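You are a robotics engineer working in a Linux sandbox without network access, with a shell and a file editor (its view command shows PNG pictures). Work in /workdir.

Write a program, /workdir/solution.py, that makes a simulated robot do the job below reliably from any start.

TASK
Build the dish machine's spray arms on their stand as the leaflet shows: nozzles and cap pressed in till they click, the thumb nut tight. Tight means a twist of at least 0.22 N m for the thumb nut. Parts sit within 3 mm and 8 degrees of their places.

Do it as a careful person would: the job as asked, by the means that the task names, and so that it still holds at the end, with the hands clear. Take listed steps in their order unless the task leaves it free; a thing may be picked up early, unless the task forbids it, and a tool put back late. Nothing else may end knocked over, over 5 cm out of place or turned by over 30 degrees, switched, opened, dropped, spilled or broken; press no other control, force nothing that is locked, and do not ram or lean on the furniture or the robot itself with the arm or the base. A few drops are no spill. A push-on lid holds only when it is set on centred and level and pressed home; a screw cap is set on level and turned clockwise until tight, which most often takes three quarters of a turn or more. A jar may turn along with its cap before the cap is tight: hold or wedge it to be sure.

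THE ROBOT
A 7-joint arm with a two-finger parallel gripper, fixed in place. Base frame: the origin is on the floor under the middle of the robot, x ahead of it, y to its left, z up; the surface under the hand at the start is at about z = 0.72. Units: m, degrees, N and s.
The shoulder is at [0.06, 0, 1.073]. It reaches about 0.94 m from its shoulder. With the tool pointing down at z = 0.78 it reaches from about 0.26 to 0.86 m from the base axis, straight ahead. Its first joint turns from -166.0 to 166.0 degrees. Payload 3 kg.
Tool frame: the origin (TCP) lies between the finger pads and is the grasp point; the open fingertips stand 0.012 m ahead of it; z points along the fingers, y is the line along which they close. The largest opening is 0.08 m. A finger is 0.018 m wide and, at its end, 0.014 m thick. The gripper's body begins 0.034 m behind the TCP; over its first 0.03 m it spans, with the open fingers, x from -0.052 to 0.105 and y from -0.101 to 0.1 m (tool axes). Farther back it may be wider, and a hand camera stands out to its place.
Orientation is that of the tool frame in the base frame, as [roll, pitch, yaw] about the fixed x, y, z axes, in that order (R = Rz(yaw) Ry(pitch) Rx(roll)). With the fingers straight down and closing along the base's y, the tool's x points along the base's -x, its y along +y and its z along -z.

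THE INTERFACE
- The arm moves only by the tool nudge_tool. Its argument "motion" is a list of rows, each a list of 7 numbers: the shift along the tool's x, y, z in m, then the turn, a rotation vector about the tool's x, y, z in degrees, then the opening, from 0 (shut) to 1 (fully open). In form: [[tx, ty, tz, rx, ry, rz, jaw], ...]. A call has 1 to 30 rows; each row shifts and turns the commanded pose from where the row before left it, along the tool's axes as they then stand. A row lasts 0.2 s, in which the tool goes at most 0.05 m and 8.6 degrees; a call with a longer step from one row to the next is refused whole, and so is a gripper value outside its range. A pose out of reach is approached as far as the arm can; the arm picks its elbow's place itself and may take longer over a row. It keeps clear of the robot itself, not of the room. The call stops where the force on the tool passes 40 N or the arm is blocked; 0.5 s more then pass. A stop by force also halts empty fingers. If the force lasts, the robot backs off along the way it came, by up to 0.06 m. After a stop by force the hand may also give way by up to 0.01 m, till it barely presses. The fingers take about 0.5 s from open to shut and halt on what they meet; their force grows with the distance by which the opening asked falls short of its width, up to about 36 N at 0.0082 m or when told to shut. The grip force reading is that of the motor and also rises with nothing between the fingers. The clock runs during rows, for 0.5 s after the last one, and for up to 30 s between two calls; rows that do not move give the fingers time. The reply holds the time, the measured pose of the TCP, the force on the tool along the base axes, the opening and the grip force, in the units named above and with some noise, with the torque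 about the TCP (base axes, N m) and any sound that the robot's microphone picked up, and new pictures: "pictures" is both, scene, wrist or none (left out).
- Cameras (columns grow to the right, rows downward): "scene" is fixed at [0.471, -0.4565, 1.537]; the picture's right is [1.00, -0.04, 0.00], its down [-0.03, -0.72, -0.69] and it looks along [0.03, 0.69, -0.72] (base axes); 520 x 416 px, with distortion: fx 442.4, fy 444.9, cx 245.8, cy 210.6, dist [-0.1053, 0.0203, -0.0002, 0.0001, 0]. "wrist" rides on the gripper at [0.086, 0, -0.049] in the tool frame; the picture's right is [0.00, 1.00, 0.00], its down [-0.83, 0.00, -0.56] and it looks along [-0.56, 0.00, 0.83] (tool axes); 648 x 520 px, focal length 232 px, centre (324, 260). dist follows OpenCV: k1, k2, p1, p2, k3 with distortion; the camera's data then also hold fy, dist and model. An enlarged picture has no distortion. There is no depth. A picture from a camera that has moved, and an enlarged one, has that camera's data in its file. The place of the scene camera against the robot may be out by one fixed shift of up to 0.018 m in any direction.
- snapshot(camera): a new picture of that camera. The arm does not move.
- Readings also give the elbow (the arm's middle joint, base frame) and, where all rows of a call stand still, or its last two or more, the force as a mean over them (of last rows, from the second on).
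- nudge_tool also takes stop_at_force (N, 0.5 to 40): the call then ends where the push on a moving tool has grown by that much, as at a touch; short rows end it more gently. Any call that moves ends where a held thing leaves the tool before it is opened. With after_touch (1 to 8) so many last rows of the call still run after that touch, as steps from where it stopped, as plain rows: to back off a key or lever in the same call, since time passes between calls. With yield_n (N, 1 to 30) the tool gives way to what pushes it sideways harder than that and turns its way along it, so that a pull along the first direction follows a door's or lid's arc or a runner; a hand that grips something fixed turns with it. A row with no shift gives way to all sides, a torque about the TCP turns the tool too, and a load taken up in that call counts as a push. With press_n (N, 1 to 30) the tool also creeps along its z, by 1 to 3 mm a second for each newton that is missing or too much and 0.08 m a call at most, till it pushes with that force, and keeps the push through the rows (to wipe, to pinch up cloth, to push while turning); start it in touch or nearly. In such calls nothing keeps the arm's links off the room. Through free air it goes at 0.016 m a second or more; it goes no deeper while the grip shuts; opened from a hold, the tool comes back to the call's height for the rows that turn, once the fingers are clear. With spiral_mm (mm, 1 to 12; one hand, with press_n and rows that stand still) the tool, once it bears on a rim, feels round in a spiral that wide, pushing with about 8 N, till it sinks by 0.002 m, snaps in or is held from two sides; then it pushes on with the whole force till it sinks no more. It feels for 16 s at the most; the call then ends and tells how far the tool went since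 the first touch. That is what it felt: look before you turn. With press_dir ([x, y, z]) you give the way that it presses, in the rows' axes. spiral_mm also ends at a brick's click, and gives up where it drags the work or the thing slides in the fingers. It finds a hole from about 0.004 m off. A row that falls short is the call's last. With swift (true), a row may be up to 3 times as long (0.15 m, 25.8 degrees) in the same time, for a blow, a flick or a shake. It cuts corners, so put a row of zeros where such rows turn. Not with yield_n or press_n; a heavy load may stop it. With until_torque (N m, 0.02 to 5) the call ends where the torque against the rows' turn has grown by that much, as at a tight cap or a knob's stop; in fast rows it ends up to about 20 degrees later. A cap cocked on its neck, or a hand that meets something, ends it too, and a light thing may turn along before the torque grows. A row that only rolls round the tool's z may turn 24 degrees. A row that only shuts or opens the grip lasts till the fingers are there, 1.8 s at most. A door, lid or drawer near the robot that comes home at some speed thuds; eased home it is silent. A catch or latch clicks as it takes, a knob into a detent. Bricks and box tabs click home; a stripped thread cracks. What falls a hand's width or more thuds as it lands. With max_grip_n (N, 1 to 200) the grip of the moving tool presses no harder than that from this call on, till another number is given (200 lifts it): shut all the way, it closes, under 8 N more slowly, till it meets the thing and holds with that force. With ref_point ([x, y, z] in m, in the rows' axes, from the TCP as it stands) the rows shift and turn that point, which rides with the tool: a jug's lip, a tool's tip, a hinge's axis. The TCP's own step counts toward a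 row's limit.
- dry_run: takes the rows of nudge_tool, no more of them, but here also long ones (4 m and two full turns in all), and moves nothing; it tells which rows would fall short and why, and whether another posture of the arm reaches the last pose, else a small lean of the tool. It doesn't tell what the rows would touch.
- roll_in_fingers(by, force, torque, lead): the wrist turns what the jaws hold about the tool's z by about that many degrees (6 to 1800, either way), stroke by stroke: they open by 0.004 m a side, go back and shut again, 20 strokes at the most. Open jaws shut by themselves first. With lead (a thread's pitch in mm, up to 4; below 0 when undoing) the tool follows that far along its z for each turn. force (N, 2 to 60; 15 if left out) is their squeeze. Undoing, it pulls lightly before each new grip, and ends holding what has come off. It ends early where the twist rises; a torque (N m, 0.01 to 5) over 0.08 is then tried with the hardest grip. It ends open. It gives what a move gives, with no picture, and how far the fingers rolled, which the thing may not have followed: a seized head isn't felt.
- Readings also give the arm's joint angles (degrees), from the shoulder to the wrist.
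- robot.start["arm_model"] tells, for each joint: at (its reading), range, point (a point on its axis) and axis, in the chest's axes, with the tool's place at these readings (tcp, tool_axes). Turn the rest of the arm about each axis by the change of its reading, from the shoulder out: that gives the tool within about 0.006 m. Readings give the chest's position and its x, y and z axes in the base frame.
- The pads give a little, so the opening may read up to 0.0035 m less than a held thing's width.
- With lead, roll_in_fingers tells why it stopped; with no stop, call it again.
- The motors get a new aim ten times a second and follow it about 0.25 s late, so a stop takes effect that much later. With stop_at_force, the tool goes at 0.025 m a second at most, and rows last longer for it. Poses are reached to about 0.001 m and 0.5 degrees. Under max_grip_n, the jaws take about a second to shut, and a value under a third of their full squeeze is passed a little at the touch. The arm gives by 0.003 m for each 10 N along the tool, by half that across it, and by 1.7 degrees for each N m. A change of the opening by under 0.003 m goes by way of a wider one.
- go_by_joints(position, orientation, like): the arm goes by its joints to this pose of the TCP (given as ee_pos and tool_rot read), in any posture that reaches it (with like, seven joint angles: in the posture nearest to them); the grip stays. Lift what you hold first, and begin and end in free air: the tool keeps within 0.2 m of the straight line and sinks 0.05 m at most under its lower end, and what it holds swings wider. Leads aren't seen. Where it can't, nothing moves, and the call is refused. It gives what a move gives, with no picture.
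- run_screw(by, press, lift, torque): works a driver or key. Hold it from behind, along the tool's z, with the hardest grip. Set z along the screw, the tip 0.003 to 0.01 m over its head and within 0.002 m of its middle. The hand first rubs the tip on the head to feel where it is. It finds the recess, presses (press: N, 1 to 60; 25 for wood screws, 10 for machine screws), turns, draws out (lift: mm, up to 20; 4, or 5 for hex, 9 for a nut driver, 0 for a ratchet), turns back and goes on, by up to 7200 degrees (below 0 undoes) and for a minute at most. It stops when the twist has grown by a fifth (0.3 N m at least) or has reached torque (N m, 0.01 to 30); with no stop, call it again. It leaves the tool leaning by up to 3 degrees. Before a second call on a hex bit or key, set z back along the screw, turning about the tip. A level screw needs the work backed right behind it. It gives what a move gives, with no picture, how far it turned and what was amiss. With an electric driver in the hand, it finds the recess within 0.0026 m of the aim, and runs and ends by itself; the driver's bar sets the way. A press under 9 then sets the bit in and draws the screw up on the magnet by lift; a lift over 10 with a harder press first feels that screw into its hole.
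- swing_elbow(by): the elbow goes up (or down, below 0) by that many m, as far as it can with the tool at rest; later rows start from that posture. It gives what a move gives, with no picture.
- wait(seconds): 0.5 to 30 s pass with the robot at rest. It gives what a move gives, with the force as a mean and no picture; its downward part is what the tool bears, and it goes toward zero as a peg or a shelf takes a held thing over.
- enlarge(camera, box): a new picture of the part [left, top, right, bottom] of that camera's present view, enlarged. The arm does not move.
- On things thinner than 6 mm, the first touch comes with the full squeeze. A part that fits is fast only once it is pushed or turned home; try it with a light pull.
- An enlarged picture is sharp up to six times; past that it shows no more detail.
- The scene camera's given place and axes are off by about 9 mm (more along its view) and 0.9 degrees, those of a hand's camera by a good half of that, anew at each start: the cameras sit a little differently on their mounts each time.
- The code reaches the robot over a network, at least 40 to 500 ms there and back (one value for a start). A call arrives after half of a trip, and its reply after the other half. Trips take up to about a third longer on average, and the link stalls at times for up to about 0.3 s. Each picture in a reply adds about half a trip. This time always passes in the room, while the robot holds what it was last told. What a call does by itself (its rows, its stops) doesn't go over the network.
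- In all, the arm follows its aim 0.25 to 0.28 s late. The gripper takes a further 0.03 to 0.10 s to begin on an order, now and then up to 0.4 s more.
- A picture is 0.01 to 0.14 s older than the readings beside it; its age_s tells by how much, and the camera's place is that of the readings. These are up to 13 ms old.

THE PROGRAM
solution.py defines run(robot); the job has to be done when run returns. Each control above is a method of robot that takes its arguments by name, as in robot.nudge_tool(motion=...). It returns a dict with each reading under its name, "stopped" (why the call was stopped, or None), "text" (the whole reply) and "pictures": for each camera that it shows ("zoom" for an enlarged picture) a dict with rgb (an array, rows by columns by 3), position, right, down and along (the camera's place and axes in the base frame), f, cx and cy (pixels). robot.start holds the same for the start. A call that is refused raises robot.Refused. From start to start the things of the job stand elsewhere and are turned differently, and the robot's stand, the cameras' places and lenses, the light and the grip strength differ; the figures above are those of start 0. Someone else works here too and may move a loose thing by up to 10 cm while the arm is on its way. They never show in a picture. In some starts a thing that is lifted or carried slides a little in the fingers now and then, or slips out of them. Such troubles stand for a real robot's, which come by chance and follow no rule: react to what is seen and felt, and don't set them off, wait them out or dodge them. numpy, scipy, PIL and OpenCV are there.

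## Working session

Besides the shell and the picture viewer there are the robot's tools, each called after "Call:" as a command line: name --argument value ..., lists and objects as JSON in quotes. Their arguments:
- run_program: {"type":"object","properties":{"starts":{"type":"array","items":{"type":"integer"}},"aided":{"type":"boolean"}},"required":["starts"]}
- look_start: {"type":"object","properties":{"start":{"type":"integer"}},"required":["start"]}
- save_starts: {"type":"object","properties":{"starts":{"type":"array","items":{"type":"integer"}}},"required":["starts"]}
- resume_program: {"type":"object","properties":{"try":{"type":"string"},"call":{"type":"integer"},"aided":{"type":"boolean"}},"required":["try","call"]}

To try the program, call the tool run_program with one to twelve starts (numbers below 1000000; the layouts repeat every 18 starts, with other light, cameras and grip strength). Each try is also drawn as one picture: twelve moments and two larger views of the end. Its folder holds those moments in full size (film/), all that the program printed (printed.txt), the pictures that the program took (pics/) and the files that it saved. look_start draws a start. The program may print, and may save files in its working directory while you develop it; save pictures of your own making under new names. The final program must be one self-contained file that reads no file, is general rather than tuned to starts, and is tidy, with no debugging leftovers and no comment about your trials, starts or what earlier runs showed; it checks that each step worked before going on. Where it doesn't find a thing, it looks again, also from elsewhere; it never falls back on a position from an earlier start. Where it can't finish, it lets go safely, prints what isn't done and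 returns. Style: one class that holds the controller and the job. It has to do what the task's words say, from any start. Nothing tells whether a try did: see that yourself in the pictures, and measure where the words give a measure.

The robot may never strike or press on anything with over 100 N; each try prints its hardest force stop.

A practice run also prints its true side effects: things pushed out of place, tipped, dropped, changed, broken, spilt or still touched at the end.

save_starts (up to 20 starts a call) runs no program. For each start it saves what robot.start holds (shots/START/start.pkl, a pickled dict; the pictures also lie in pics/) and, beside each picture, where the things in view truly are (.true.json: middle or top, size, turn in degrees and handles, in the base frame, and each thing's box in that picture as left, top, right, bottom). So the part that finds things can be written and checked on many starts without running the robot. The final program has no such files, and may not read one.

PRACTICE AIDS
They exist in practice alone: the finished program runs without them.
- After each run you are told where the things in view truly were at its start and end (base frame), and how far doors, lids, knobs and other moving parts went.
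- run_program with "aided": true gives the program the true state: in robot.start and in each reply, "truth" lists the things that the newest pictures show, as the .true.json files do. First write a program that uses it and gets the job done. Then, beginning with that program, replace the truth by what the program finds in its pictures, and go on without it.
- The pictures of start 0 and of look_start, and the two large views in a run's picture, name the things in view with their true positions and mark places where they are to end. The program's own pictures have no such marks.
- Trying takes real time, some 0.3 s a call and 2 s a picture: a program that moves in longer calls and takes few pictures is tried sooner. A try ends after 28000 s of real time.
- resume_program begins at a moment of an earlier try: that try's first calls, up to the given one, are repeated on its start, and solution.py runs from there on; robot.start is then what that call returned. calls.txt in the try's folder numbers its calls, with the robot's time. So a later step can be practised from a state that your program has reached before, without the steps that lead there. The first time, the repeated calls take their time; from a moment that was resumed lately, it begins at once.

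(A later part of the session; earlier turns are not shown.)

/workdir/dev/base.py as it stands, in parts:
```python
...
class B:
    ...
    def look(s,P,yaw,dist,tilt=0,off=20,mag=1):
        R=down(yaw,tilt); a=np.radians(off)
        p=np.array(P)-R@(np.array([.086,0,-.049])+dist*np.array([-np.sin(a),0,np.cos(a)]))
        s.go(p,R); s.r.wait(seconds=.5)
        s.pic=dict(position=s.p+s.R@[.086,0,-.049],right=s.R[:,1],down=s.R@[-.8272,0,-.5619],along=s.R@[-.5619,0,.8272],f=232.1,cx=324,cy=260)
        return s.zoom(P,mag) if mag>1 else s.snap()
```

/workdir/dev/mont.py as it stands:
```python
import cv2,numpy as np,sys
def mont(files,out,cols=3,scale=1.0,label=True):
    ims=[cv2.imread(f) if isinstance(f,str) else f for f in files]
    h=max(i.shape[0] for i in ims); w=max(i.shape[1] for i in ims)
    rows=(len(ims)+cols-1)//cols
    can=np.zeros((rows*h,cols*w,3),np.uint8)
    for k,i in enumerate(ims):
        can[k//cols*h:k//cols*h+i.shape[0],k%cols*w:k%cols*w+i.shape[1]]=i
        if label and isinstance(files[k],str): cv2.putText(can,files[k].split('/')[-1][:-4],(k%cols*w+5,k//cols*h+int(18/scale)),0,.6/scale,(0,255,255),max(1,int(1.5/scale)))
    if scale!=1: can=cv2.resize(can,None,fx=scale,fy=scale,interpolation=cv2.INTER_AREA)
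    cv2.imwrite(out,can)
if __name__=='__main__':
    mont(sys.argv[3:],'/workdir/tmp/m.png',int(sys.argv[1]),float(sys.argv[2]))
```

View /workdir/tmp/m.png

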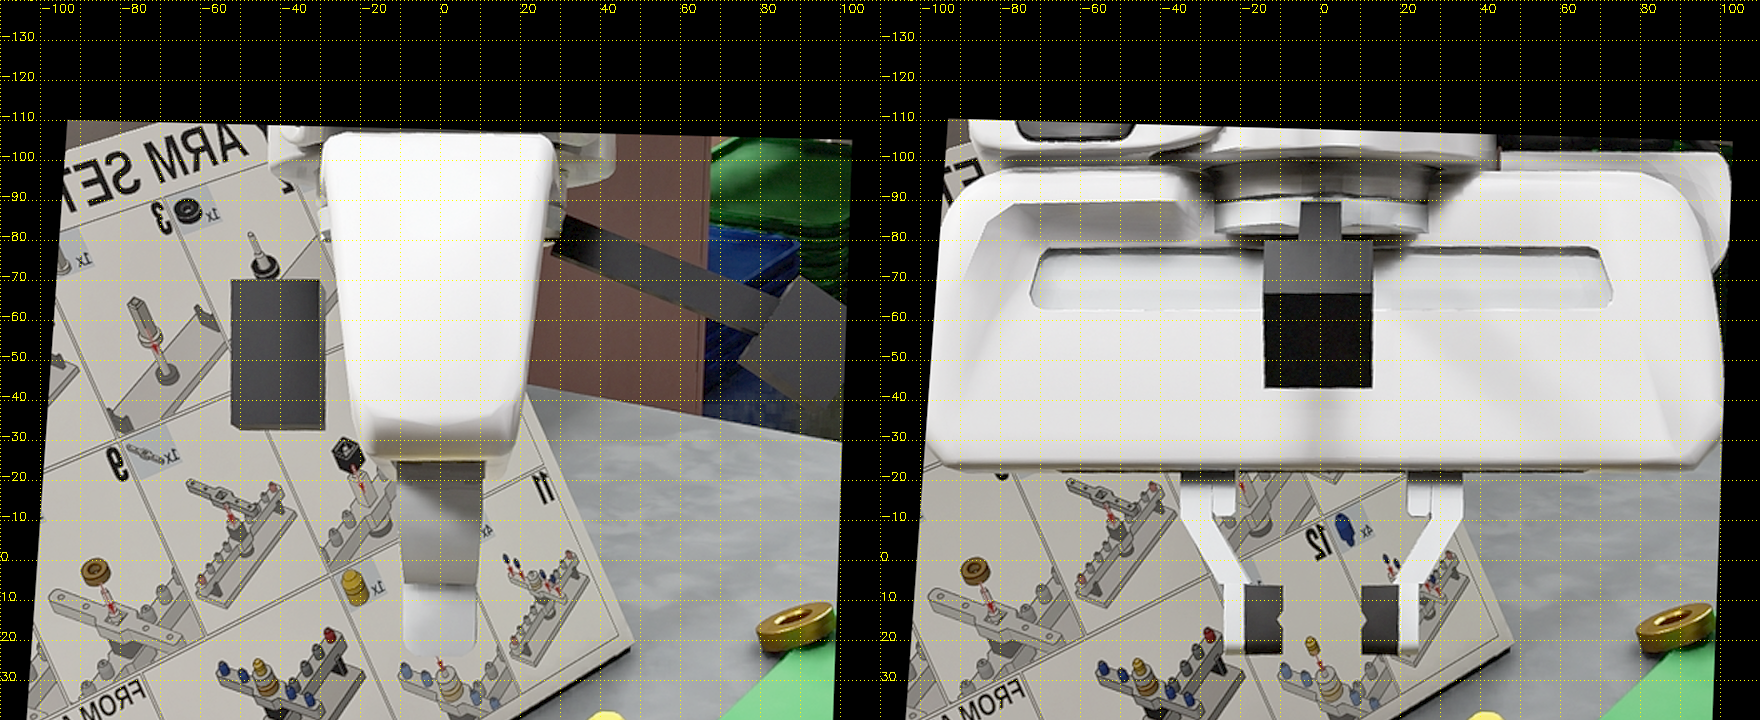

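```bash
cd /workdir; sed -i 's/s.go(p,R); s.r.wait(seconds=.5)/s.go([*s.cp[:2],max(s.cp[2],.93)]); s.go([*p[:2],max(p[2],.93)],R); s.go(p,R); s.take(s.r.wait(seconds=.5))/' dev/base.py; cat dev/base.py > solution.py; cat >> solution.py <<'E'
def run(robot):
    b=B(robot); t0=time.time(); tags=[]
    def L(tag,P,views):
        for yaw,dist,tilt,off,mag in views:
            b.look(P,yaw,dist,tilt,off,mag); tags.append(tag)
    L('stand',(.458,.005,.74),[(180,.3,20,25,1.8),(180,.27,-20,15,1.7)])
    L('spindle',(.458,.005,.835),[(180,.13,-30,45,5),(120,.13,0,40,6)])
    L('cradle',(.458,-.14,.74),[(180,.17,-10,35,4),(270,.17,-10,35,4),(200,.17,20,25,4)])
    L('long',(.301,.026,.735),[(180,.25,20,22,1.6),(180,.16,20,22,5),(120,.15,0,40,5)])
    L('long',(.301,.17,.735),[(180,.16,20,22,4),(120,.15,0,40,4)])
    L('ring',(.25,.298,.725),[(230,.15,0,40,6),(300,.14,20,25,6)])
    L('hub',(.275,.399,.758),[(230,.19,-10,30,5),(290,.18,20,25,6),(170,.19,0,30,5)])
    L('nut',(.412,.266,.736),[(200,.14,0,42,6),(270,.14,20,25,6)])
    L('short',(.445,.424,.736),[(270,.2,20,22,2.4),(270,.15,0,40,5),(190,.15,20,22,5)])
    L('short',(.365,.424,.736),[(270,.15,20,22,5)])
    L('spacer',(.527,.347,.74),[(190,.15,0,40,6),(270,.15,20,25,6)])
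    L('collar',(.593,.339,.732),[(160,.15,0,38,6),(270,.15,20,25,6)])
    L('cap',(.622,.197,.729),[(130,.15,0,38,6),(190,.16,-20,35,6)])
    L('red',(.62,-.152,.732),[(200,.15,-20,40,6),(150,.15,0,30,6)])
    L('blue',(.61,-.251,.732),[(100,.14,-20,42,6),(190,.15,0,20,6)])
    L('grey',(.469,-.46,.732),[(170,.13,-25,45,6),(100,.15,0,20,6)])
    pickle.dump((tags,b.log),open('log.pkl','wb'))
    print(time.time()-t0); print('.'*3000)
E
```

```text
(no output)
```

Call:
run_program --starts '[8]' --aided true

```text
start 8: the program ran to its end; ended at 258 s after 175 calls; force stops 0; side effects: none; picture: runs/006_start8/film.png
truly, at the start (base frame, m): spindle stand middle [0.458, 0.005, 0.785], turned -90.0 degrees; thrust ring middle [0.25, 0.298, 0.725], turned -173.0 degrees; square hub middle [0.275, 0.399, 0.758], turned -71.0 degrees; long wash arm middle [0.301, 0.026, 0.73], turned -90.0 degrees; square spacer middle [0.527, 0.347, 0.74], turned 46.0 degrees; short rinse arm middle [0.445, 0.424, 0.736], turned -1.0 degrees; bronze collar middle [0.593, 0.339, 0.732], turned -64.0 degrees; thumb nut middle [0.412, 0.266, 0.736], turned -88.0 degrees; spindle cap middle [0.622, 0.197, 0.729], turned -27.0 degrees; wash nozzle middle [0.558, -0.304, 0.732], turned 87.0 degrees; wash nozzle middle [0.547, -0.419, 0.732], turned 143.0 degrees; wash nozzle middle [0.359, -0.175, 0.732], turned 116.0 degrees; wash nozzle middle [0.469, -0.46, 0.732], turned -147.0 degrees; wash nozzle middle [0.256, -0.199, 0.732], turned -136.0 degrees; wash nozzle middle [0.567, -0.249, 0.732], turned -52.0 degrees; corner nozzle middle [0.299, -0.227, 0.732], turned 104.0 degrees
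truly, at the end (base frame, m): spindle stand middle [0.458, 0.005, 0.785], turned -90.0 degrees; thrust ring middle [0.25, 0.298, 0.725], turned -173.0 degrees; square hub middle [0.275, 0.399, 0.758], turned -71.0 degrees; long wash arm middle [0.301, 0.026, 0.73], turned -90.0 degrees; square spacer middle [0.527, 0.347, 0.74], turned 46.0 degrees; short rinse arm middle [0.445, 0.424, 0.736], turned -1.0 degrees; bronze collar middle [0.593, 0.339, 0.732], turned -64.0 degrees; thumb nut middle [0.412, 0.266, 0.736], turned -88.0 degrees; spindle cap middle [0.622, 0.197, 0.729], turned -27.0 degrees; wash nozzle middle [0.558, -0.304, 0.732], turned 87.0 degrees; wash nozzle middle [0.547, -0.419, 0.732], turned 143.0 degrees; wash nozzle middle [0.359, -0.175, 0.732], turned 116.0 degrees; wash nozzle middle [0.469, -0.46, 0.732], turned -147.0 degrees; wash nozzle middle [0.256, -0.199, 0.732], turned -136.0 degrees; wash nozzle middle [0.567, -0.249, 0.732], turned -52.0 degrees; corner nozzle middle [0.299, -0.227, 0.732], turned 104.0 degrees
................................................................................................................................................................................................................................................................................................................................................................................................................................................................................................................................................................................................................................................................................................................................................................................................................................................................................................................................................................................................................................................................................................................................................................................................................................................................................................................................................................................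...................................................................................................................................................................................................................................................................................................................................................................................................................................................................................................................................................................................................................................................................................................................................................................................................................................................................................................................................................................................................................................................................................................................................................................................................................
```

```bash
cd /workdir; python3 dev/mont.py 3 0.9 $(ls runs/006_start8/pics/*zoom.png | head -12); tail -2 runs/006_start8/printed.txt | head -1
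```

```text
162.31158590316772
```

View /workdir/tmp/m.png

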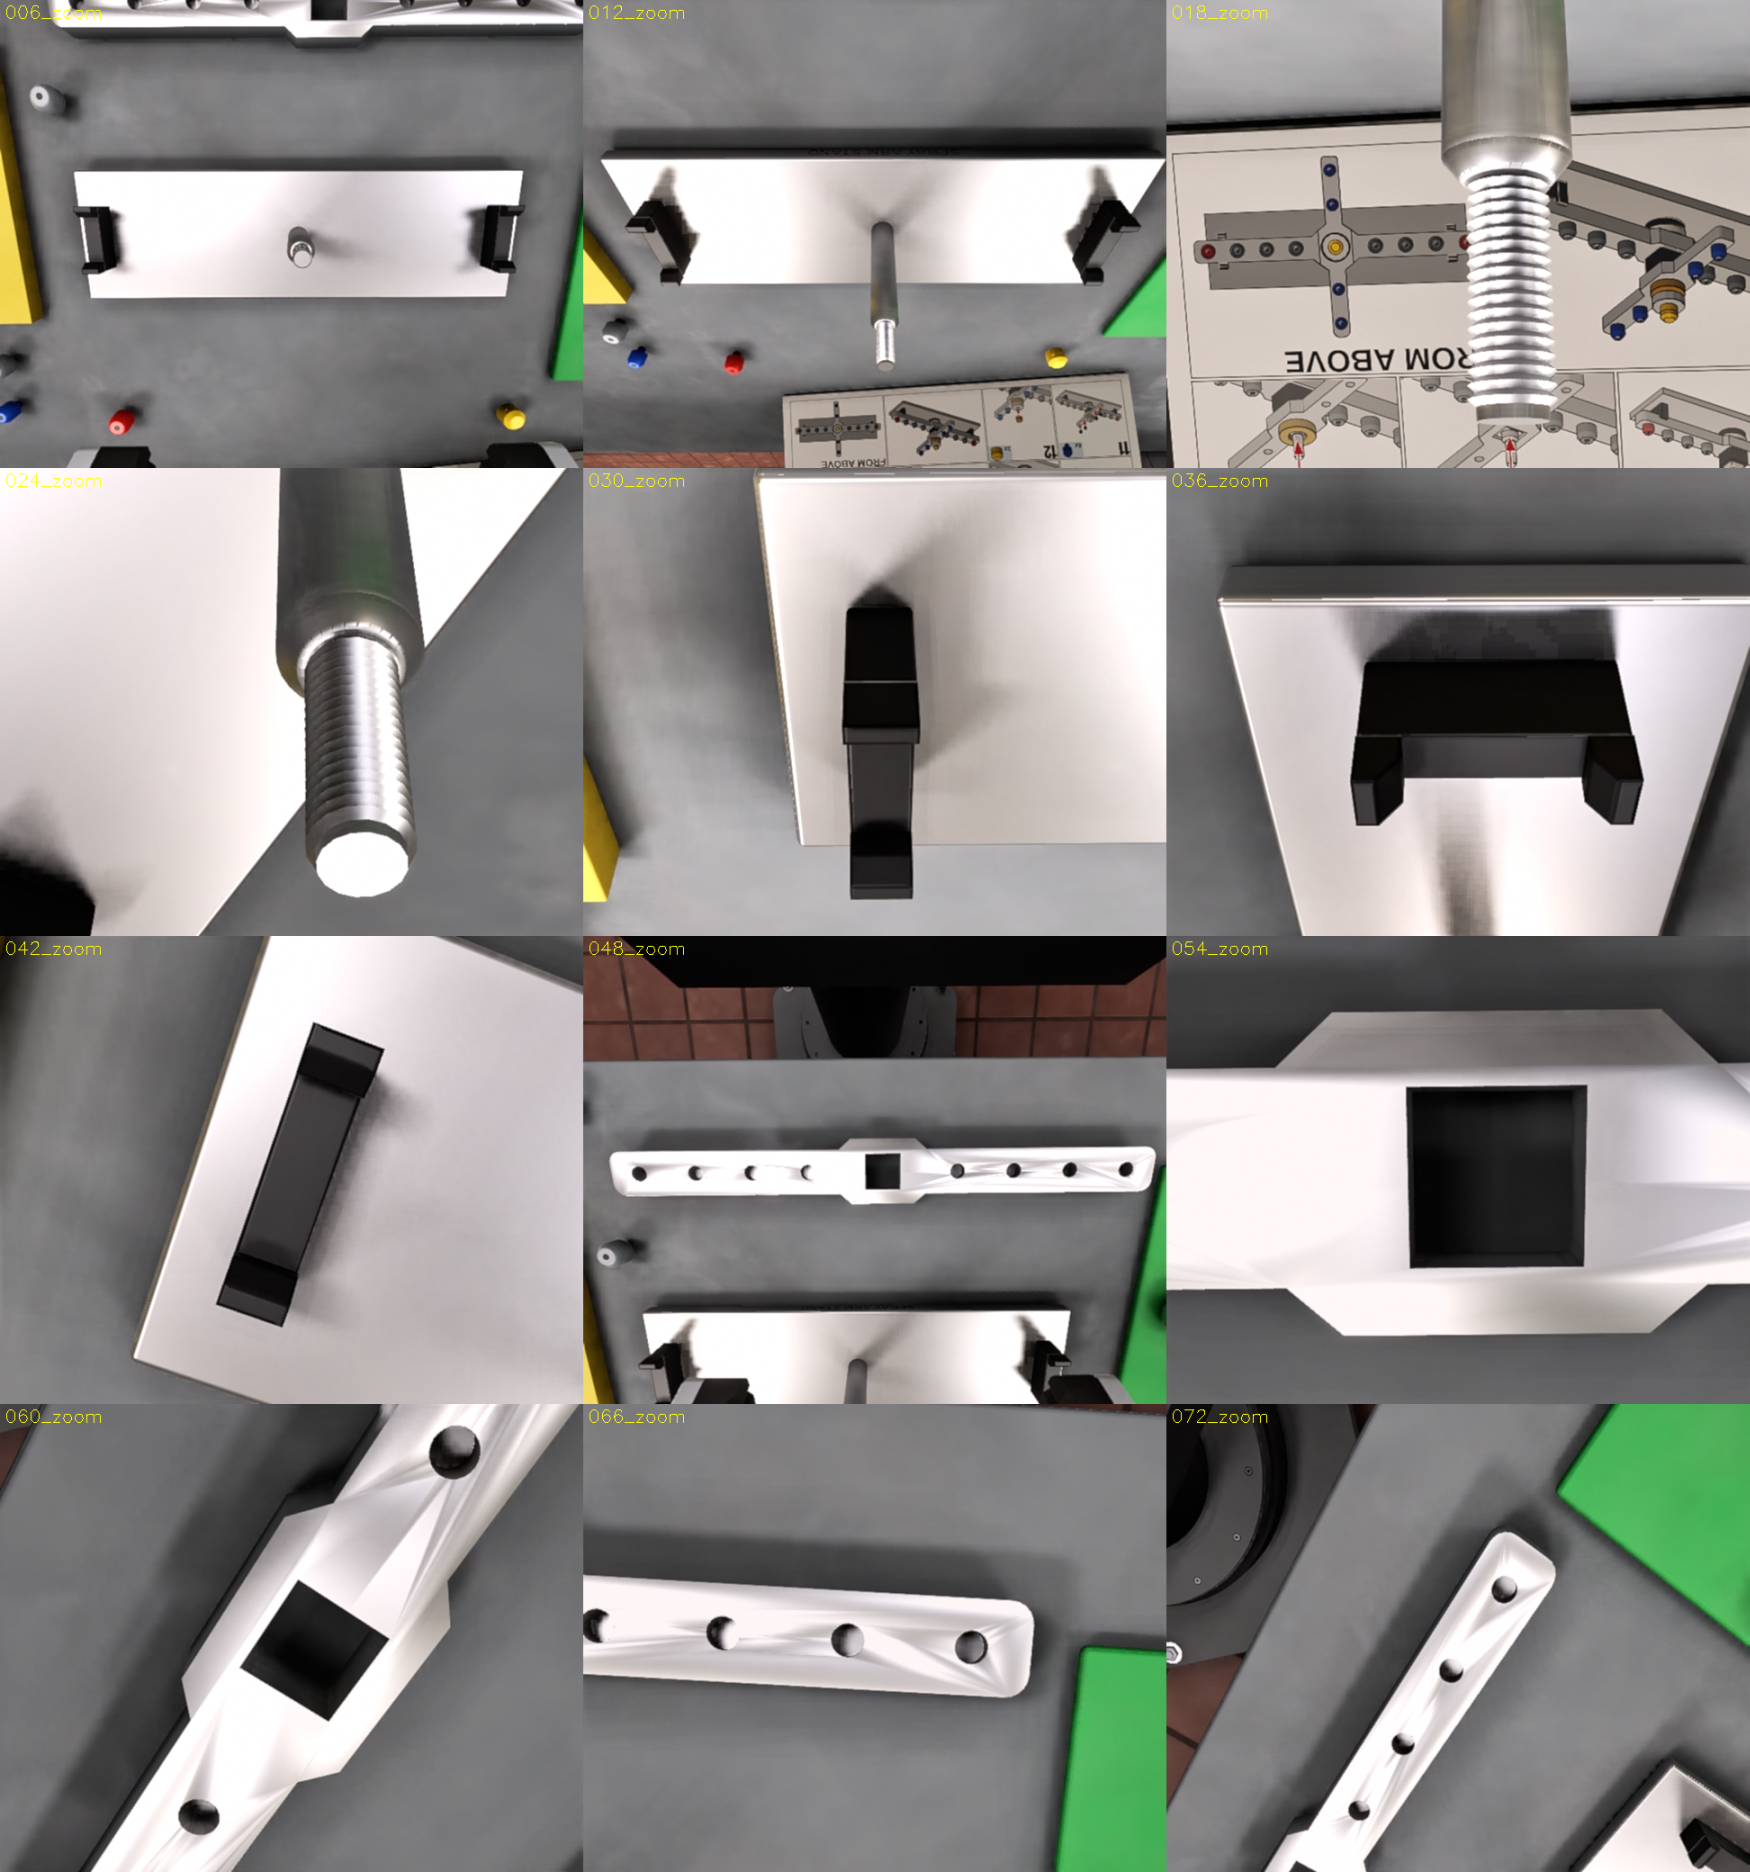

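```bash
cd /workdir; python3 dev/mont.py 5 0.55 $(ls runs/006_start8/pics/*zoom.png | tail -n +13)
```

```text
(no output)
```

View /workdir/tmp/m.png

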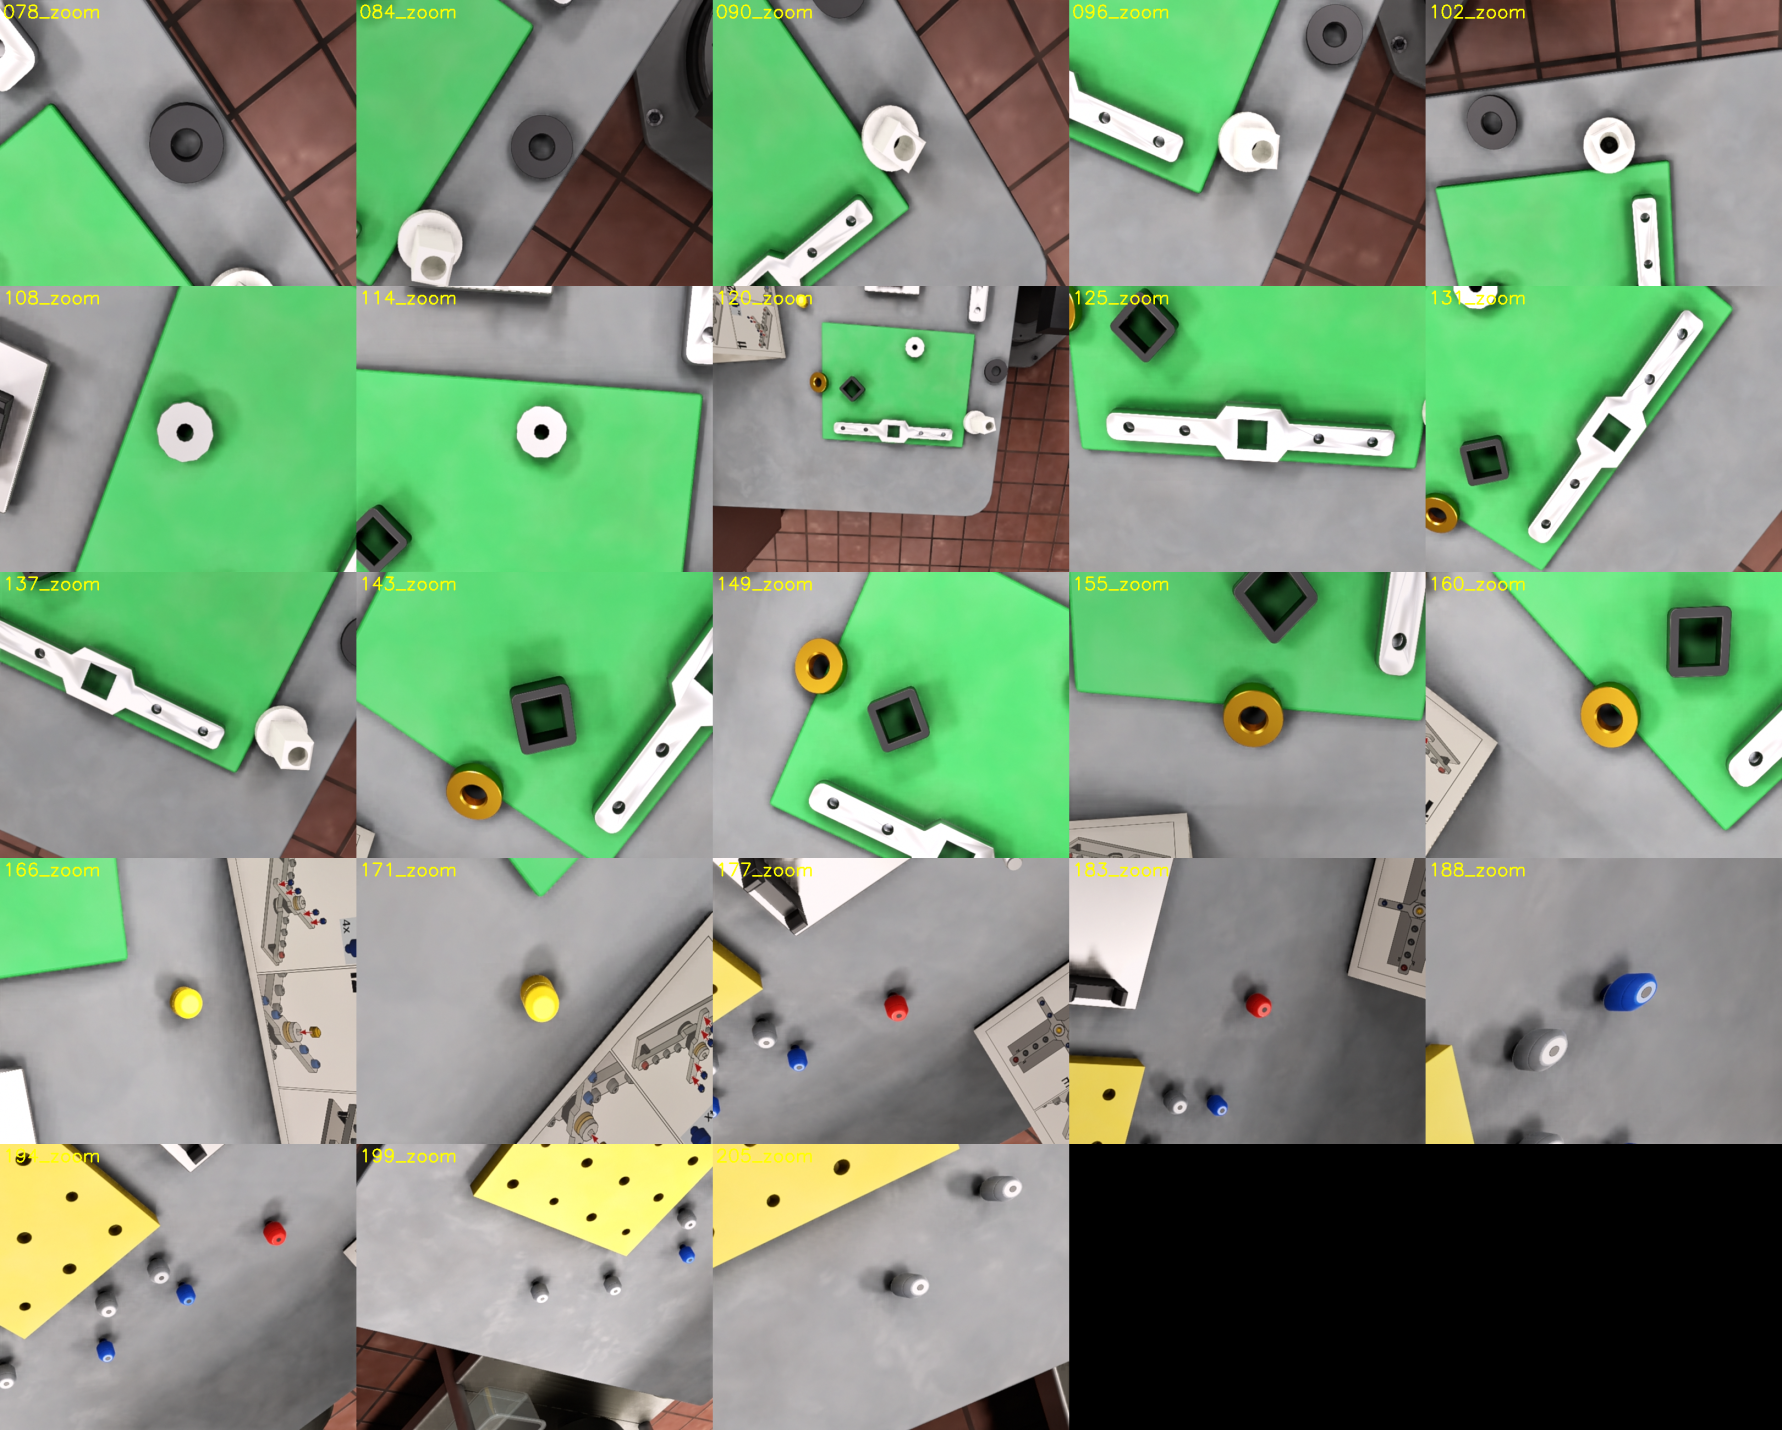

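```bash
cd /workdir; python3 -c "
import pickle,numpy as np
tags,L=pickle.load(open('runs/006_start8/log.pkl','rb'))
for t,(p,R,c) in zip(tags,L): print(t,p,c['position'],c['f'],c['cx'],c['cy'])
" | sed -n '8,22p'; sed -n '31,42p' runs/006_start8/printed.txt | cut -c1-260
```

```text
long [0.3562 0.026  0.9099] [0.293  0.0256 0.9854] 371.4 325.0 340.5
long [0.3591 0.0262 0.8207] [0.2957 0.0263 0.8964] 1160.5 325.0 509.5
long [0.302  0.0349 0.921 ] [0.2566 0.1056 0.9723] 1160.5 336.0 499.5
long [0.3586 0.1738 0.9384] [0.2978 0.1683 1.016 ] 928.4 335.2 451.6
long [0.2973 0.1773 1.0513] [0.2517 0.2478 1.1024] 928.4 315.2 570.8
ring [0.2411 0.2836 1.1619] [0.192  0.2136 1.2118] 1392.1 352.2 819.3
ring [0.2195 0.3333 1.2203] [0.2583 0.2787 1.2942] 1392.6 358.8 599.6
hub [0.2522 0.3686 1.301 ] [0.1988 0.2927 1.3354] 1160.5 361.5 952.0
hub [0.2498 0.4366 1.2942] [0.2777 0.3771 1.3684] 1392.1 366.0 589.6
hub [0.2611 0.3924 1.3049] [0.1777 0.401  1.3565] 1160.5 321.0 760.0
nut [0.405  0.2657 1.2172] [0.3284 0.2303 1.2681] 1392.1 361.8 860.1
nut [0.4091 0.3204 1.2263] [0.4159 0.2556 1.3009] 1392.1 355.2 604.6
short [0.4224 0.4084 1.2871] [0.4291 0.3436 1.3617] 557.0 358.1 335.8
short [0.4244 0.3414 1.2275] [0.4324 0.2548 1.2757] 1160.5 410.0 628.0
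short [0.4712 0.3682 1.2352] [0.4183 0.3229 1.3054] 1160.5 279.5 475.5
go [0.2958 0.035  0.93  ] err [ 10.3091  -1.4224 119.5   ] [ 0.9416  1.2705 -3.71  ] None 69.3 [-52.9, -85.6, 46.7, 162.8, 46.5, 98.9, 15.9]
go [0.3595 0.17   0.93  ] err [  1.5293   3.5    118.7   ] [ 0.6345  1.8306 -4.0029] None 71.7 [-51.1, -55.3, 62.8, 138.0, 42.0, 101.1, -18.1]
go [0.3595 0.17   0.8194] err [ -0.7707   3.9    118.8561] [ 0.5057  2.0332 -3.9035] None 73.2 [-54.7, -54.1, 78.0, 145.7, 52.1, 87.9, -20.3]
go [0.3595 0.17   0.93  ] err [  0.9293   2.2    119.2   ] [ 0.553   1.5294 -3.8222] None 76.5 [-50.8, -55.5, 62.4, 138.4, 42.1, 100.9, -18.1]
go [0.2958 0.179  0.93  ] err [  1.0091  -1.6224 121.3   ] [ 0.6395  1.2813 -3.5066] None 78.9 [-45.2, -98.9, 53.9, 154.3, 60.4, 114.6, 33.7]
go [0.2958 0.179  0.8009] err [  1.5091  -1.7224 250.3933] [ 0.8481  1.4736 -3.7102] None 80.0 [-45.4, -98.6, 53.9, 154.2, 60.2, 114.6, 33.4]
go [0.2958 0.179  0.93  ] err [  5.2091  -4.0224 250.8   ] [ 0.8449  1.3737 -3.7095] None 83.2 [-51.9, -84.8, 39.7, 137.4, 45.6, 118.5, 33.4]
go [0.2433 0.29   0.93  ] err [ -1.5033  -6.3192 252.3   ] [-1.3855  0.4487 -3.9949] None 86.9 [-50.7, -96.6, 38.5, 130.4, 56.3, 133.2, -65.0]
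go [0.2433 0.29   0.7909] err [ -2.2033  -6.3192 370.8933] [-1.3866  0.445  -3.6949] None 87.9 [-49.2, -98.9, 40.2, 133.4, 57.9, 132.4, -64.3]
go [0.2433 0.29   0.93  ] err [  1.1967  -8.2192 371.9   ] [-1.5865  0.4515 -3.6942] None 91.4 [-55.3, -79.6, 32.3, 110.5, 49.4, 137.3, -62.9]
go [0.2241 0.3429 0.93  ] err [ -1.0736  -9.7058 372.5   ] [ 0.3512 -1.4593 -4.1682] None 94.2 [-52.8, -86.1, 35.2, 102.0, 43.4, 132.8, -130.0]
go [0.2241 0.3429 0.789 ] err [ -4.5736  -9.6058 431.1914] [ 0.3852 -1.4646 -3.9781] None 95.7 [-49.6, -98.7, 38.2, 115.7, 48.7, 130.8, -130.2]
```

```bash
cd /workdir; sed -n '1,31p' runs/006_start8/printed.txt | sed -E 's/\] \[[^]]*\] (None)/] /' | cut -c1-200; sed -n '48,56p' runs/006_start8/calls.txt
```

```text
go [ 0.3923 -0.1243  1.1145] err [0. 0. 0.]  0.9 [-19.3, -36.6, -1.1, 146.7, -0.7, 69.9, -19.9]
go [0.4959 0.005  0.9634] err [0.0921 1.3    0.1003]  2.8 [-11.8, 0.8, 12.6, 131.8, -0.1, 67.6, 0.8]
go [0.4959 0.005  0.9634] err [-0.3079  0.8     0.2003]  3.9 [-11.8, 0.6, 12.5, 132.1, 0.1, 67.4, 0.5]
go [0.4959 0.005  0.9634] err [-0.3079  0.8     0.2003]  6.7 [-11.8, 0.6, 12.5, 132.1, 0.1, 67.4, 0.5]
go [0.4007 0.005  0.9445] err [-0.4069  0.1     0.3602]  9.7 [-27.8, -36.2, 44.5, 173.6, 57.0, 23.2, -36.5]
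go [0.4007 0.005  0.9445] err [-0.1069  0.3     0.4602]  10.7 [-27.9, -36.2, 44.5, 173.5, 56.8, 23.4, -36.4]
go [0.4007 0.005  0.9445] err [-0.1069  0.3     0.4602]  13.6 [-27.9, -36.2, 44.5, 173.5, 56.8, 23.4, -36.4]
go [0.4314 0.005  0.93  ] err [-0.3078 -0.2     0.1   ]  15.2 [-16.5, -15.2, 36.2, 163.6, 100.9, -1.3, -80.2]
go [0.4314 0.005  0.8692] err [-0.9078  0.6    -0.1112]  16.9 [-77.9, -12.7, 92.5, 155.2, 141.2, 6.0, -122.5]
go [0.4314 0.005  0.93  ] err [-0.3078  0.9    -0.3   ]  20.4 [-16.0, -15.0, 36.1, 163.9, 98.9, -1.9, -78.0]
go [0.4592 0.0029 0.93  ] err [ 0.3812  0.211  -0.4   ]  23.2 [-64.1, -26.5, 68.6, 153.0, 36.8, 44.0, 34.1]
go [0.4592 0.0029 0.8856] err [0.6812 0.911  0.1142]  24.2 [-75.1, -17.4, 81.2, 154.4, 32.8, 33.1, 37.2]
go [0.4592 0.0029 0.93  ] err [ 0.8812 -0.189   0.2   ]  27.1 [-62.8, -25.6, 67.3, 153.3, 35.7, 43.1, 34.8]
go [ 0.431 -0.14   0.93 ] err [ 0.1059  0.     -0.1   ]  29.6 [-54.0, -17.2, 37.2, 160.6, 30.7, 27.0, -44.2]
go [ 0.431  -0.14    0.8269] err [0.3059 0.4    0.3137]  31.0 [-52.1, 7.9, 29.2, 161.6, -0.3, 2.5, -22.9]
go [ 0.431 -0.14   0.93 ] err [ 0.5059  0.4    -0.8   ]  34.5 [-59.6, -18.3, 43.5, 160.2, 34.5, 27.9, -46.4]
go [ 0.458 -0.167  0.93 ] err [ 0.     -0.0941  0.2   ]  37.7 [-51.2, -4.7, 26.3, 146.1, 16.2, 43.7, -127.7]
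go [ 0.458  -0.167   0.8269] err [-0.1     1.5059 -0.0863]  39.1 [-53.9, 12.8, 28.2, 147.4, 6.8, 26.0, -122.3]
go [ 0.458 -0.167  0.93 ] err [0.4    0.5059 0.2   ]  42.5 [-55.0, -5.0, 30.2, 146.1, 16.8, 43.6, -127.8]
go [ 0.5043 -0.1232  0.93  ] err [-0.2687  0.0596  0.3   ]  45.3 [-48.5, 7.5, 36.9, 131.1, -16.7, 61.1, -20.7]
go [ 0.5043 -0.1232  0.8339] err [0.5313 1.2596 0.3056]  46.7 [-47.9, 22.1, 35.0, 131.1, -29.7, 52.2, -10.2]
go [ 0.5043 -0.1232  0.93  ] err [-0.9687  0.9596  1.1   ]  50.0 [-50.8, 7.5, 39.2, 131.2, -16.9, 61.3, -20.7]
go [0.3563 0.026  0.93  ] err [-0.3297 -0.8    -0.5   ]  51.8 [-37.6, -25.2, 44.2, 158.7, 19.8, 62.0, -11.9]
go [0.3563 0.026  0.9094] err [-0.2297 -0.3     0.411 ]  52.9 [-38.7, -21.2, 45.7, 159.4, 18.9, 57.9, -10.8]
go [0.3563 0.026  0.93  ] err [0.0703 0.     1.1   ]  55.7 [-38.2, -25.5, 44.8, 158.4, 20.3, 62.6, -12.5]
go [0.3595 0.026  0.93  ] err [ 0.1293 -0.6     0.8   ]  56.8 [-38.7, -24.7, 45.0, 157.9, 19.8, 62.5, -12.1]
go [0.3595 0.026  0.8194] err [-0.3707  0.4     1.6561]  58.3 [-47.7, 2.9, 51.2, 160.4, -1.9, 37.7, 5.6]
go [0.3595 0.026  0.93  ] err [-0.4707  0.4     0.5   ]  61.5 [-40.6, -25.9, 47.4, 158.0, 21.3, 62.6, -13.1]
go [0.2958 0.035  0.93  ] err [ 4.7091 -0.6224  0.9   ]  65.0 [-49.5, -98.7, 73.4, 173.8, 74.2, 101.8, 12.8]
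go [0.2958 0.035  0.8009] err [  6.2091  -0.1224 120.0933]  66.0 [-49.6, -98.8, 76.2, 173.7, 76.5, 101.8, 12.8]
go [0.2958 0.035  0.93  ] err [ 10.3091  -1.4224 119.5   ]  69.3 [-52.9, -85.6, 46.7, 162.8, 46.5, 98.9, 15.9]
48 66.0 s nudge_tool
49 67.3 s wait
50 67.7 s enlarge
51 69.3 s nudge_tool
52 71.7 s nudge_tool
53 73.2 s nudge_tool
54 74.5 s wait
55 74.8 s enlarge
56 76.5 s nudge_tool
```

```bash
cd /workdir; cat > dev/base.py <<'E'
import numpy as np, cv2, pickle, time, os
from scipy.spatial.transform import Rotation as Rot
np.set_printoptions(precision=2,suppress=True,linewidth=200)
def shift(x=0,y=0,z=0):
    T=np.eye(4); T[:3,3]=x,y,z; return T
def turn(ax,deg):
    T=np.eye(4); T[:3,:3]=Rot.from_euler(ax,deg,degrees=True).as_matrix(); return T
inv=np.linalg.inv
def down(yaw,tilt=0): return turn('z',yaw)@turn('x',180)@turn('y',tilt)
class B:
    def __init__(s,robot):
        s.r=robot; s.take(robot.start); s.jaw=80; s.log=[]; s.aim=s.T.copy()
        m=robot.start.get('arm_model') or pickle.load(open('/workdir/shots/0/start.pkl','rb'))['arm_model']
        c=np.array(robot.start['chest position'])*1000
        s.q0=np.array(m['at']); s.lim=np.array(m['range']); s.pt=np.array(m['point'])*1000+c; s.ax=np.array(m['axis']); s.ax/=np.linalg.norm(s.ax,axis=1)[:,None]
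        s.T0=shift(*(np.array(m['tcp'])*1000+c)); s.T0[:3,:3]=Rot.from_matrix(np.array(m['tool_axes']).T).as_matrix()
    def take(s,r):
        if 'ee_pos' in r:
            s.last=r; s.T=shift(*np.array(r['ee_pos'])*1000)@turn('xyz',r['tool_rot']); s.q=np.array(r['joint angles'])
        return r
    def fk(s,q):
        T=np.eye(4); A=[];P=[]
        for i in range(7):
            A.append(T[:3,:3]@s.ax[i]); P.append(T[:3,:3]@s.pt[i]+T[:3,3])
            M=np.eye(4); M[:3,:3]=Rot.from_rotvec(s.ax[i]*np.radians(q[i]-s.q0[i])).as_matrix(); M[:3,3]=s.pt[i]-M[:3,:3]@s.pt[i]; T=T@M
        T=T@s.T0; A=np.array(A)
        return T,np.vstack([np.cross(A,T[:3,3]-np.array(P)).T/300,A.T])
    def ik(s,G):
        az=np.degrees(np.arctan2(G[1,3],G[0,3]-60)); yaw=np.degrees(np.arctan2(G[1,1],G[0,1]))-90
        q=np.array([az,15,0,130,0,40,(az-yaw+225)%360-225.])
        for i in range(150):
            T,J=s.fk(q); e=np.r_[(G[:3,3]-T[:3,3])/300,Rot.from_matrix(G[:3,:3]@T[:3,:3].T).as_rotvec()]
            Ji=J.T@inv(J@J.T+1e-3*np.eye(6)); n=-np.radians(q)*[0,0,.2,0,.05,0,0]*(i<130)
            d=np.degrees(n+Ji@(e-J@n)); q=np.clip(q+d/max(1,abs(d).max()/15),*s.lim.T)
        return q,np.linalg.norm(e)*300
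    def say(s,tag,G,r):
        extra=[l for l in r['text'].split('\n') if l.split(':')[0] not in ('time_s','ee_pos','tool_rot','ft_force','wrist_torque','width','grasp_force','joint angles','elbow','chest position','chest axes',"joints allow a turn about the tool's z of")]
        print(tag,r['time_s'],'p',s.T[:3,3],'err',s.T[:3,3]-G[:3,3],'F',r['ft_force'],'M',r['wrist_torque'],'w',r['width'],r['grasp_force'],r['stopped'] or '',*extra)
    def jump(s,G):
        q,e=s.ik(G)
        if e>1: print('NO IK',G[:3,3],e); return False
        r=s.take(s.r.go_by_joints(position=(G[:3,3]/1000).tolist(),orientation=Rot.from_matrix(G[:3,:3]).as_euler('xyz',degrees=True).tolist(),like=q.tolist()))
        s.aim=G.copy(); s.say('jump',G,r); 
        if abs(s.q-q).max()>2: print('   like',q,'got',s.q)
        return True
    def go(s,G,step=45,tag='go',still=0,**k):
        rv=Rot.from_matrix(s.aim[:3,:3].T@G[:3,:3]).as_rotvec(degrees=True); d=G[:3,3]-s.aim[:3,3]
        n=max(1,int(np.ceil(max(np.linalg.norm(d)/step,np.linalg.norm(rv)/8))))
        rows=[];Rc=s.aim[:3,:3]
        for i in range(n):
            rows.append([*map(float,Rc.T@d/n/1000),*map(float,rv/n),s.jaw/80]); Rc=Rc@Rot.from_rotvec(rv/n,degrees=True).as_matrix()
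        rows+=[[0]*6+[s.jaw/80]]*still
        for i in range(0,len(rows),30): r=s.take(s.r.nudge_tool(motion=rows[i:i+30],**k))
        s.aim=G.copy()
        if r['stopped'] or 'press_n' in k or np.linalg.norm(s.T[:3,3]-G[:3,3])>12: s.aim=s.T.copy()
        s.say(tag,G,r); return r
    def fine(s,G,n=2):
        s.go(G,still=1)
        for i in range(n):
            if np.linalg.norm(s.T[:3,3]-G[:3,3])<.25: break
            s.go(G@inv(s.T)@s.aim,tag='  fix',still=1)
    def grip(s,w,**k):
        s.jaw=w; return s.go(s.aim,tag='grip',still=1,**k)
    def zoom(s,P,mag=6):
        d=(inv(s.T)@[*P,1])[:3]-[86,0,-49]; z=d@[-.5619,0,.8272]; u=324+232.1*d[1]/z; v=260+232.1*(d@[-.8272,0,-.5619])/z
        w,h=324/mag,260/mag
        u=np.clip(u,w,648-w); v=np.clip(v,h,520-h)
        r=s.r.enlarge(camera='wrist',box=[float(u-w),float(v-h),float(u+w),float(v+h)]); s.log.append((s.T,r['pictures']['zoom'])); return r
    def snap(s):
        r=s.r.snapshot(camera='wrist'); s.log.append((s.T,r['pictures']['wrist'])); return r
    def szoom(s,P,mag=6):
        if not hasattr(s,'sc'): s.sc=s.r.snapshot(camera='scene')['pictures']['scene']
        c=s.sc; d=np.array(P)/1000-c['position']; x=d@c['right']/(d@c['along']); y=d@c['down']/(d@c['along']); k=1+c['dist'][0]*(x*x+y*y)
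        u=c['cx']+c['f']*x*k; v=c['cy']+c['f']*y*k
        w,h=260/mag,208/mag
        u=np.clip(u,w,520-w); v=np.clip(v,h,416-h)
        return s.r.enlarge(camera='scene',box=[float(u-w),float(v-h),float(u+w),float(v+h)])
    def look(s,P,yaw,dist,tilt=0,off=20,mag=1):
        a=np.radians(off); G=shift(*P)@down(yaw,tilt)@shift(-86+dist*np.sin(a),0,49-dist*np.cos(a))
        if s.ik(G)[1]>1: print('skip'); return False
        if np.linalg.norm(G[:2,3]-s.T[:2,3])>90 or G[2,3]<880 and np.hypot(P[0]-458,P[1]-5)<160:
            for X in (s.T,G):
                U=X.copy(); U[2,3]=max(U[2,3],930)
                for k in range(8):
                    if s.ik(U)[1]<1: break
                    U[:2,3]*=1.05
                s.jump(U)
        s.jump(G); s.take(s.r.wait(seconds=.5))
        s.zoom(P,mag) if mag>1 else s.snap()
        return True
E
cat dev/base.py > solution.py; cat >> solution.py <<'E'
def run(robot):
    b=B(robot); t0=time.time(); tags=[]
    def L(tag,P,views):
        for yaw,dist,tilt,off,mag in views:
            if b.look(np.array(P)*1000,yaw,dist*1000,tilt,off,mag): tags.append(tag)
    L('wide',(.458,-.15,.72),[(180,.42,20,20,1)])
    L('wide',(.458,.15,.72),[(180,.42,20,20,1)])
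    L('wide',(.65,.0,.72),[(180,.5,0,20,1)])
    L('wide',(.6,.3,.72),[(180,.45,0,20,1)])
    L('ring',(.25,.298,.725),[(230,.15,0,40,6),(300,.14,20,25,6)])
    L('hub',(.275,.399,.758),[(230,.21,-10,30,5),(290,.19,20,25,6),(170,.2,0,30,5)])
    L('nut',(.412,.266,.736),[(200,.14,0,42,6),(270,.14,20,25,6)])
    L('short',(.445,.424,.736),[(270,.2,20,22,2.4),(270,.16,0,40,5),(220,.17,20,22,5)])
    L('short',(.365,.424,.736),[(270,.17,20,22,5)])
    L('spacer',(.527,.347,.74),[(190,.15,0,40,6),(270,.15,20,25,6)])
    L('collar',(.593,.339,.732),[(160,.15,0,38,6),(270,.15,20,25,6)])
    L('cap',(.622,.197,.729),[(190,.16,-20,35,6),(170,.15,0,20,6)])
    L('red',(.62,-.152,.732),[(180,.15,-20,40,6),(160,.15,0,30,6)])
    L('blue',(.61,-.251,.732),[(100,.14,-20,42,6),(190,.15,0,20,6)])
    L('grey',(.469,-.46,.732),[(170,.13,-25,45,6),(100,.15,0,20,6)])
    pickle.dump((tags,b.log),open('log.pkl','wb'))
    G=b.aim
    for d in ((10,0,0),(0,10,-10),(0,0,30),(0,0,0)):
        b.fine(shift(*d)@G,4)
    print(time.time()-t0); print('.'*3000)
E
```

```text
(no output)
```

Call:
run_program --starts '[8]' --aided true

```text
start 8: the program ran to its end; ended at 180 s after 125 calls; force stops 0; side effects: none; picture: runs/007_start8/film.png
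truly, at the start (base frame, m): spindle stand middle [0.458, 0.005, 0.785], turned -90.0 degrees; thrust ring middle [0.25, 0.298, 0.725], turned -173.0 degrees; square hub middle [0.275, 0.399, 0.758], turned -71.0 degrees; long wash arm middle [0.301, 0.026, 0.73], turned -90.0 degrees; square spacer middle [0.527, 0.347, 0.74], turned 46.0 degrees; short rinse arm middle [0.445, 0.424, 0.736], turned -1.0 degrees; bronze collar middle [0.593, 0.339, 0.732], turned -64.0 degrees; thumb nut middle [0.412, 0.266, 0.736], turned -88.0 degrees; spindle cap middle [0.622, 0.197, 0.729], turned -27.0 degrees; wash nozzle middle [0.558, -0.304, 0.732], turned 87.0 degrees; wash nozzle middle [0.547, -0.419, 0.732], turned 143.0 degrees; wash nozzle middle [0.359, -0.175, 0.732], turned 116.0 degrees; wash nozzle middle [0.469, -0.46, 0.732], turned -147.0 degrees; wash nozzle middle [0.256, -0.199, 0.732], turned -136.0 degrees; wash nozzle middle [0.567, -0.249, 0.732], turned -52.0 degrees; corner nozzle middle [0.299, -0.227, 0.732], turned 104.0 degrees
truly, at the end (base frame, m): spindle stand middle [0.458, 0.005, 0.785], turned -90.0 degrees; thrust ring middle [0.25, 0.298, 0.725], turned -173.0 degrees; square hub middle [0.275, 0.399, 0.758], turned -71.0 degrees; long wash arm middle [0.301, 0.026, 0.73], turned -90.0 degrees; square spacer middle [0.527, 0.347, 0.74], turned 46.0 degrees; short rinse arm middle [0.445, 0.424, 0.736], turned -1.0 degrees; bronze collar middle [0.593, 0.339, 0.732], turned -64.0 degrees; thumb nut middle [0.412, 0.266, 0.736], turned -88.0 degrees; spindle cap middle [0.622, 0.197, 0.729], turned -27.0 degrees; wash nozzle middle [0.547, -0.419, 0.732], turned 143.0 degrees; wash nozzle middle [0.359, -0.175, 0.732], turned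 116.0 degrees; wash nozzle middle [0.469, -0.46, 0.732], turned -147.0 degrees; wash nozzle middle [0.256, -0.199, 0.732], turned -136.0 degrees; corner nozzle middle [0.299, -0.227, 0.732], turned 104.0 degrees; corner nozzle middle [0.62, -0.152, 0.732], turned -74.0 degrees; rinse nozzle middle [0.262, -0.307, 0.732], turned -123.0 degrees
......................................................................................................................................................................................................................................................................................................................................................................................................................................................................................................................................................................................................................................................................................................................................................................................................................................................................................................................................................................................................................................................................................................................................................................................................................................................................................................................................................................................................................................................................................................................................................................................................................................................................................................................................................................................................................................................................................................................................................................................................................................................................................................................................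.............................................................................................................................................................................................................................................................................................................................................................................................................................................................
```

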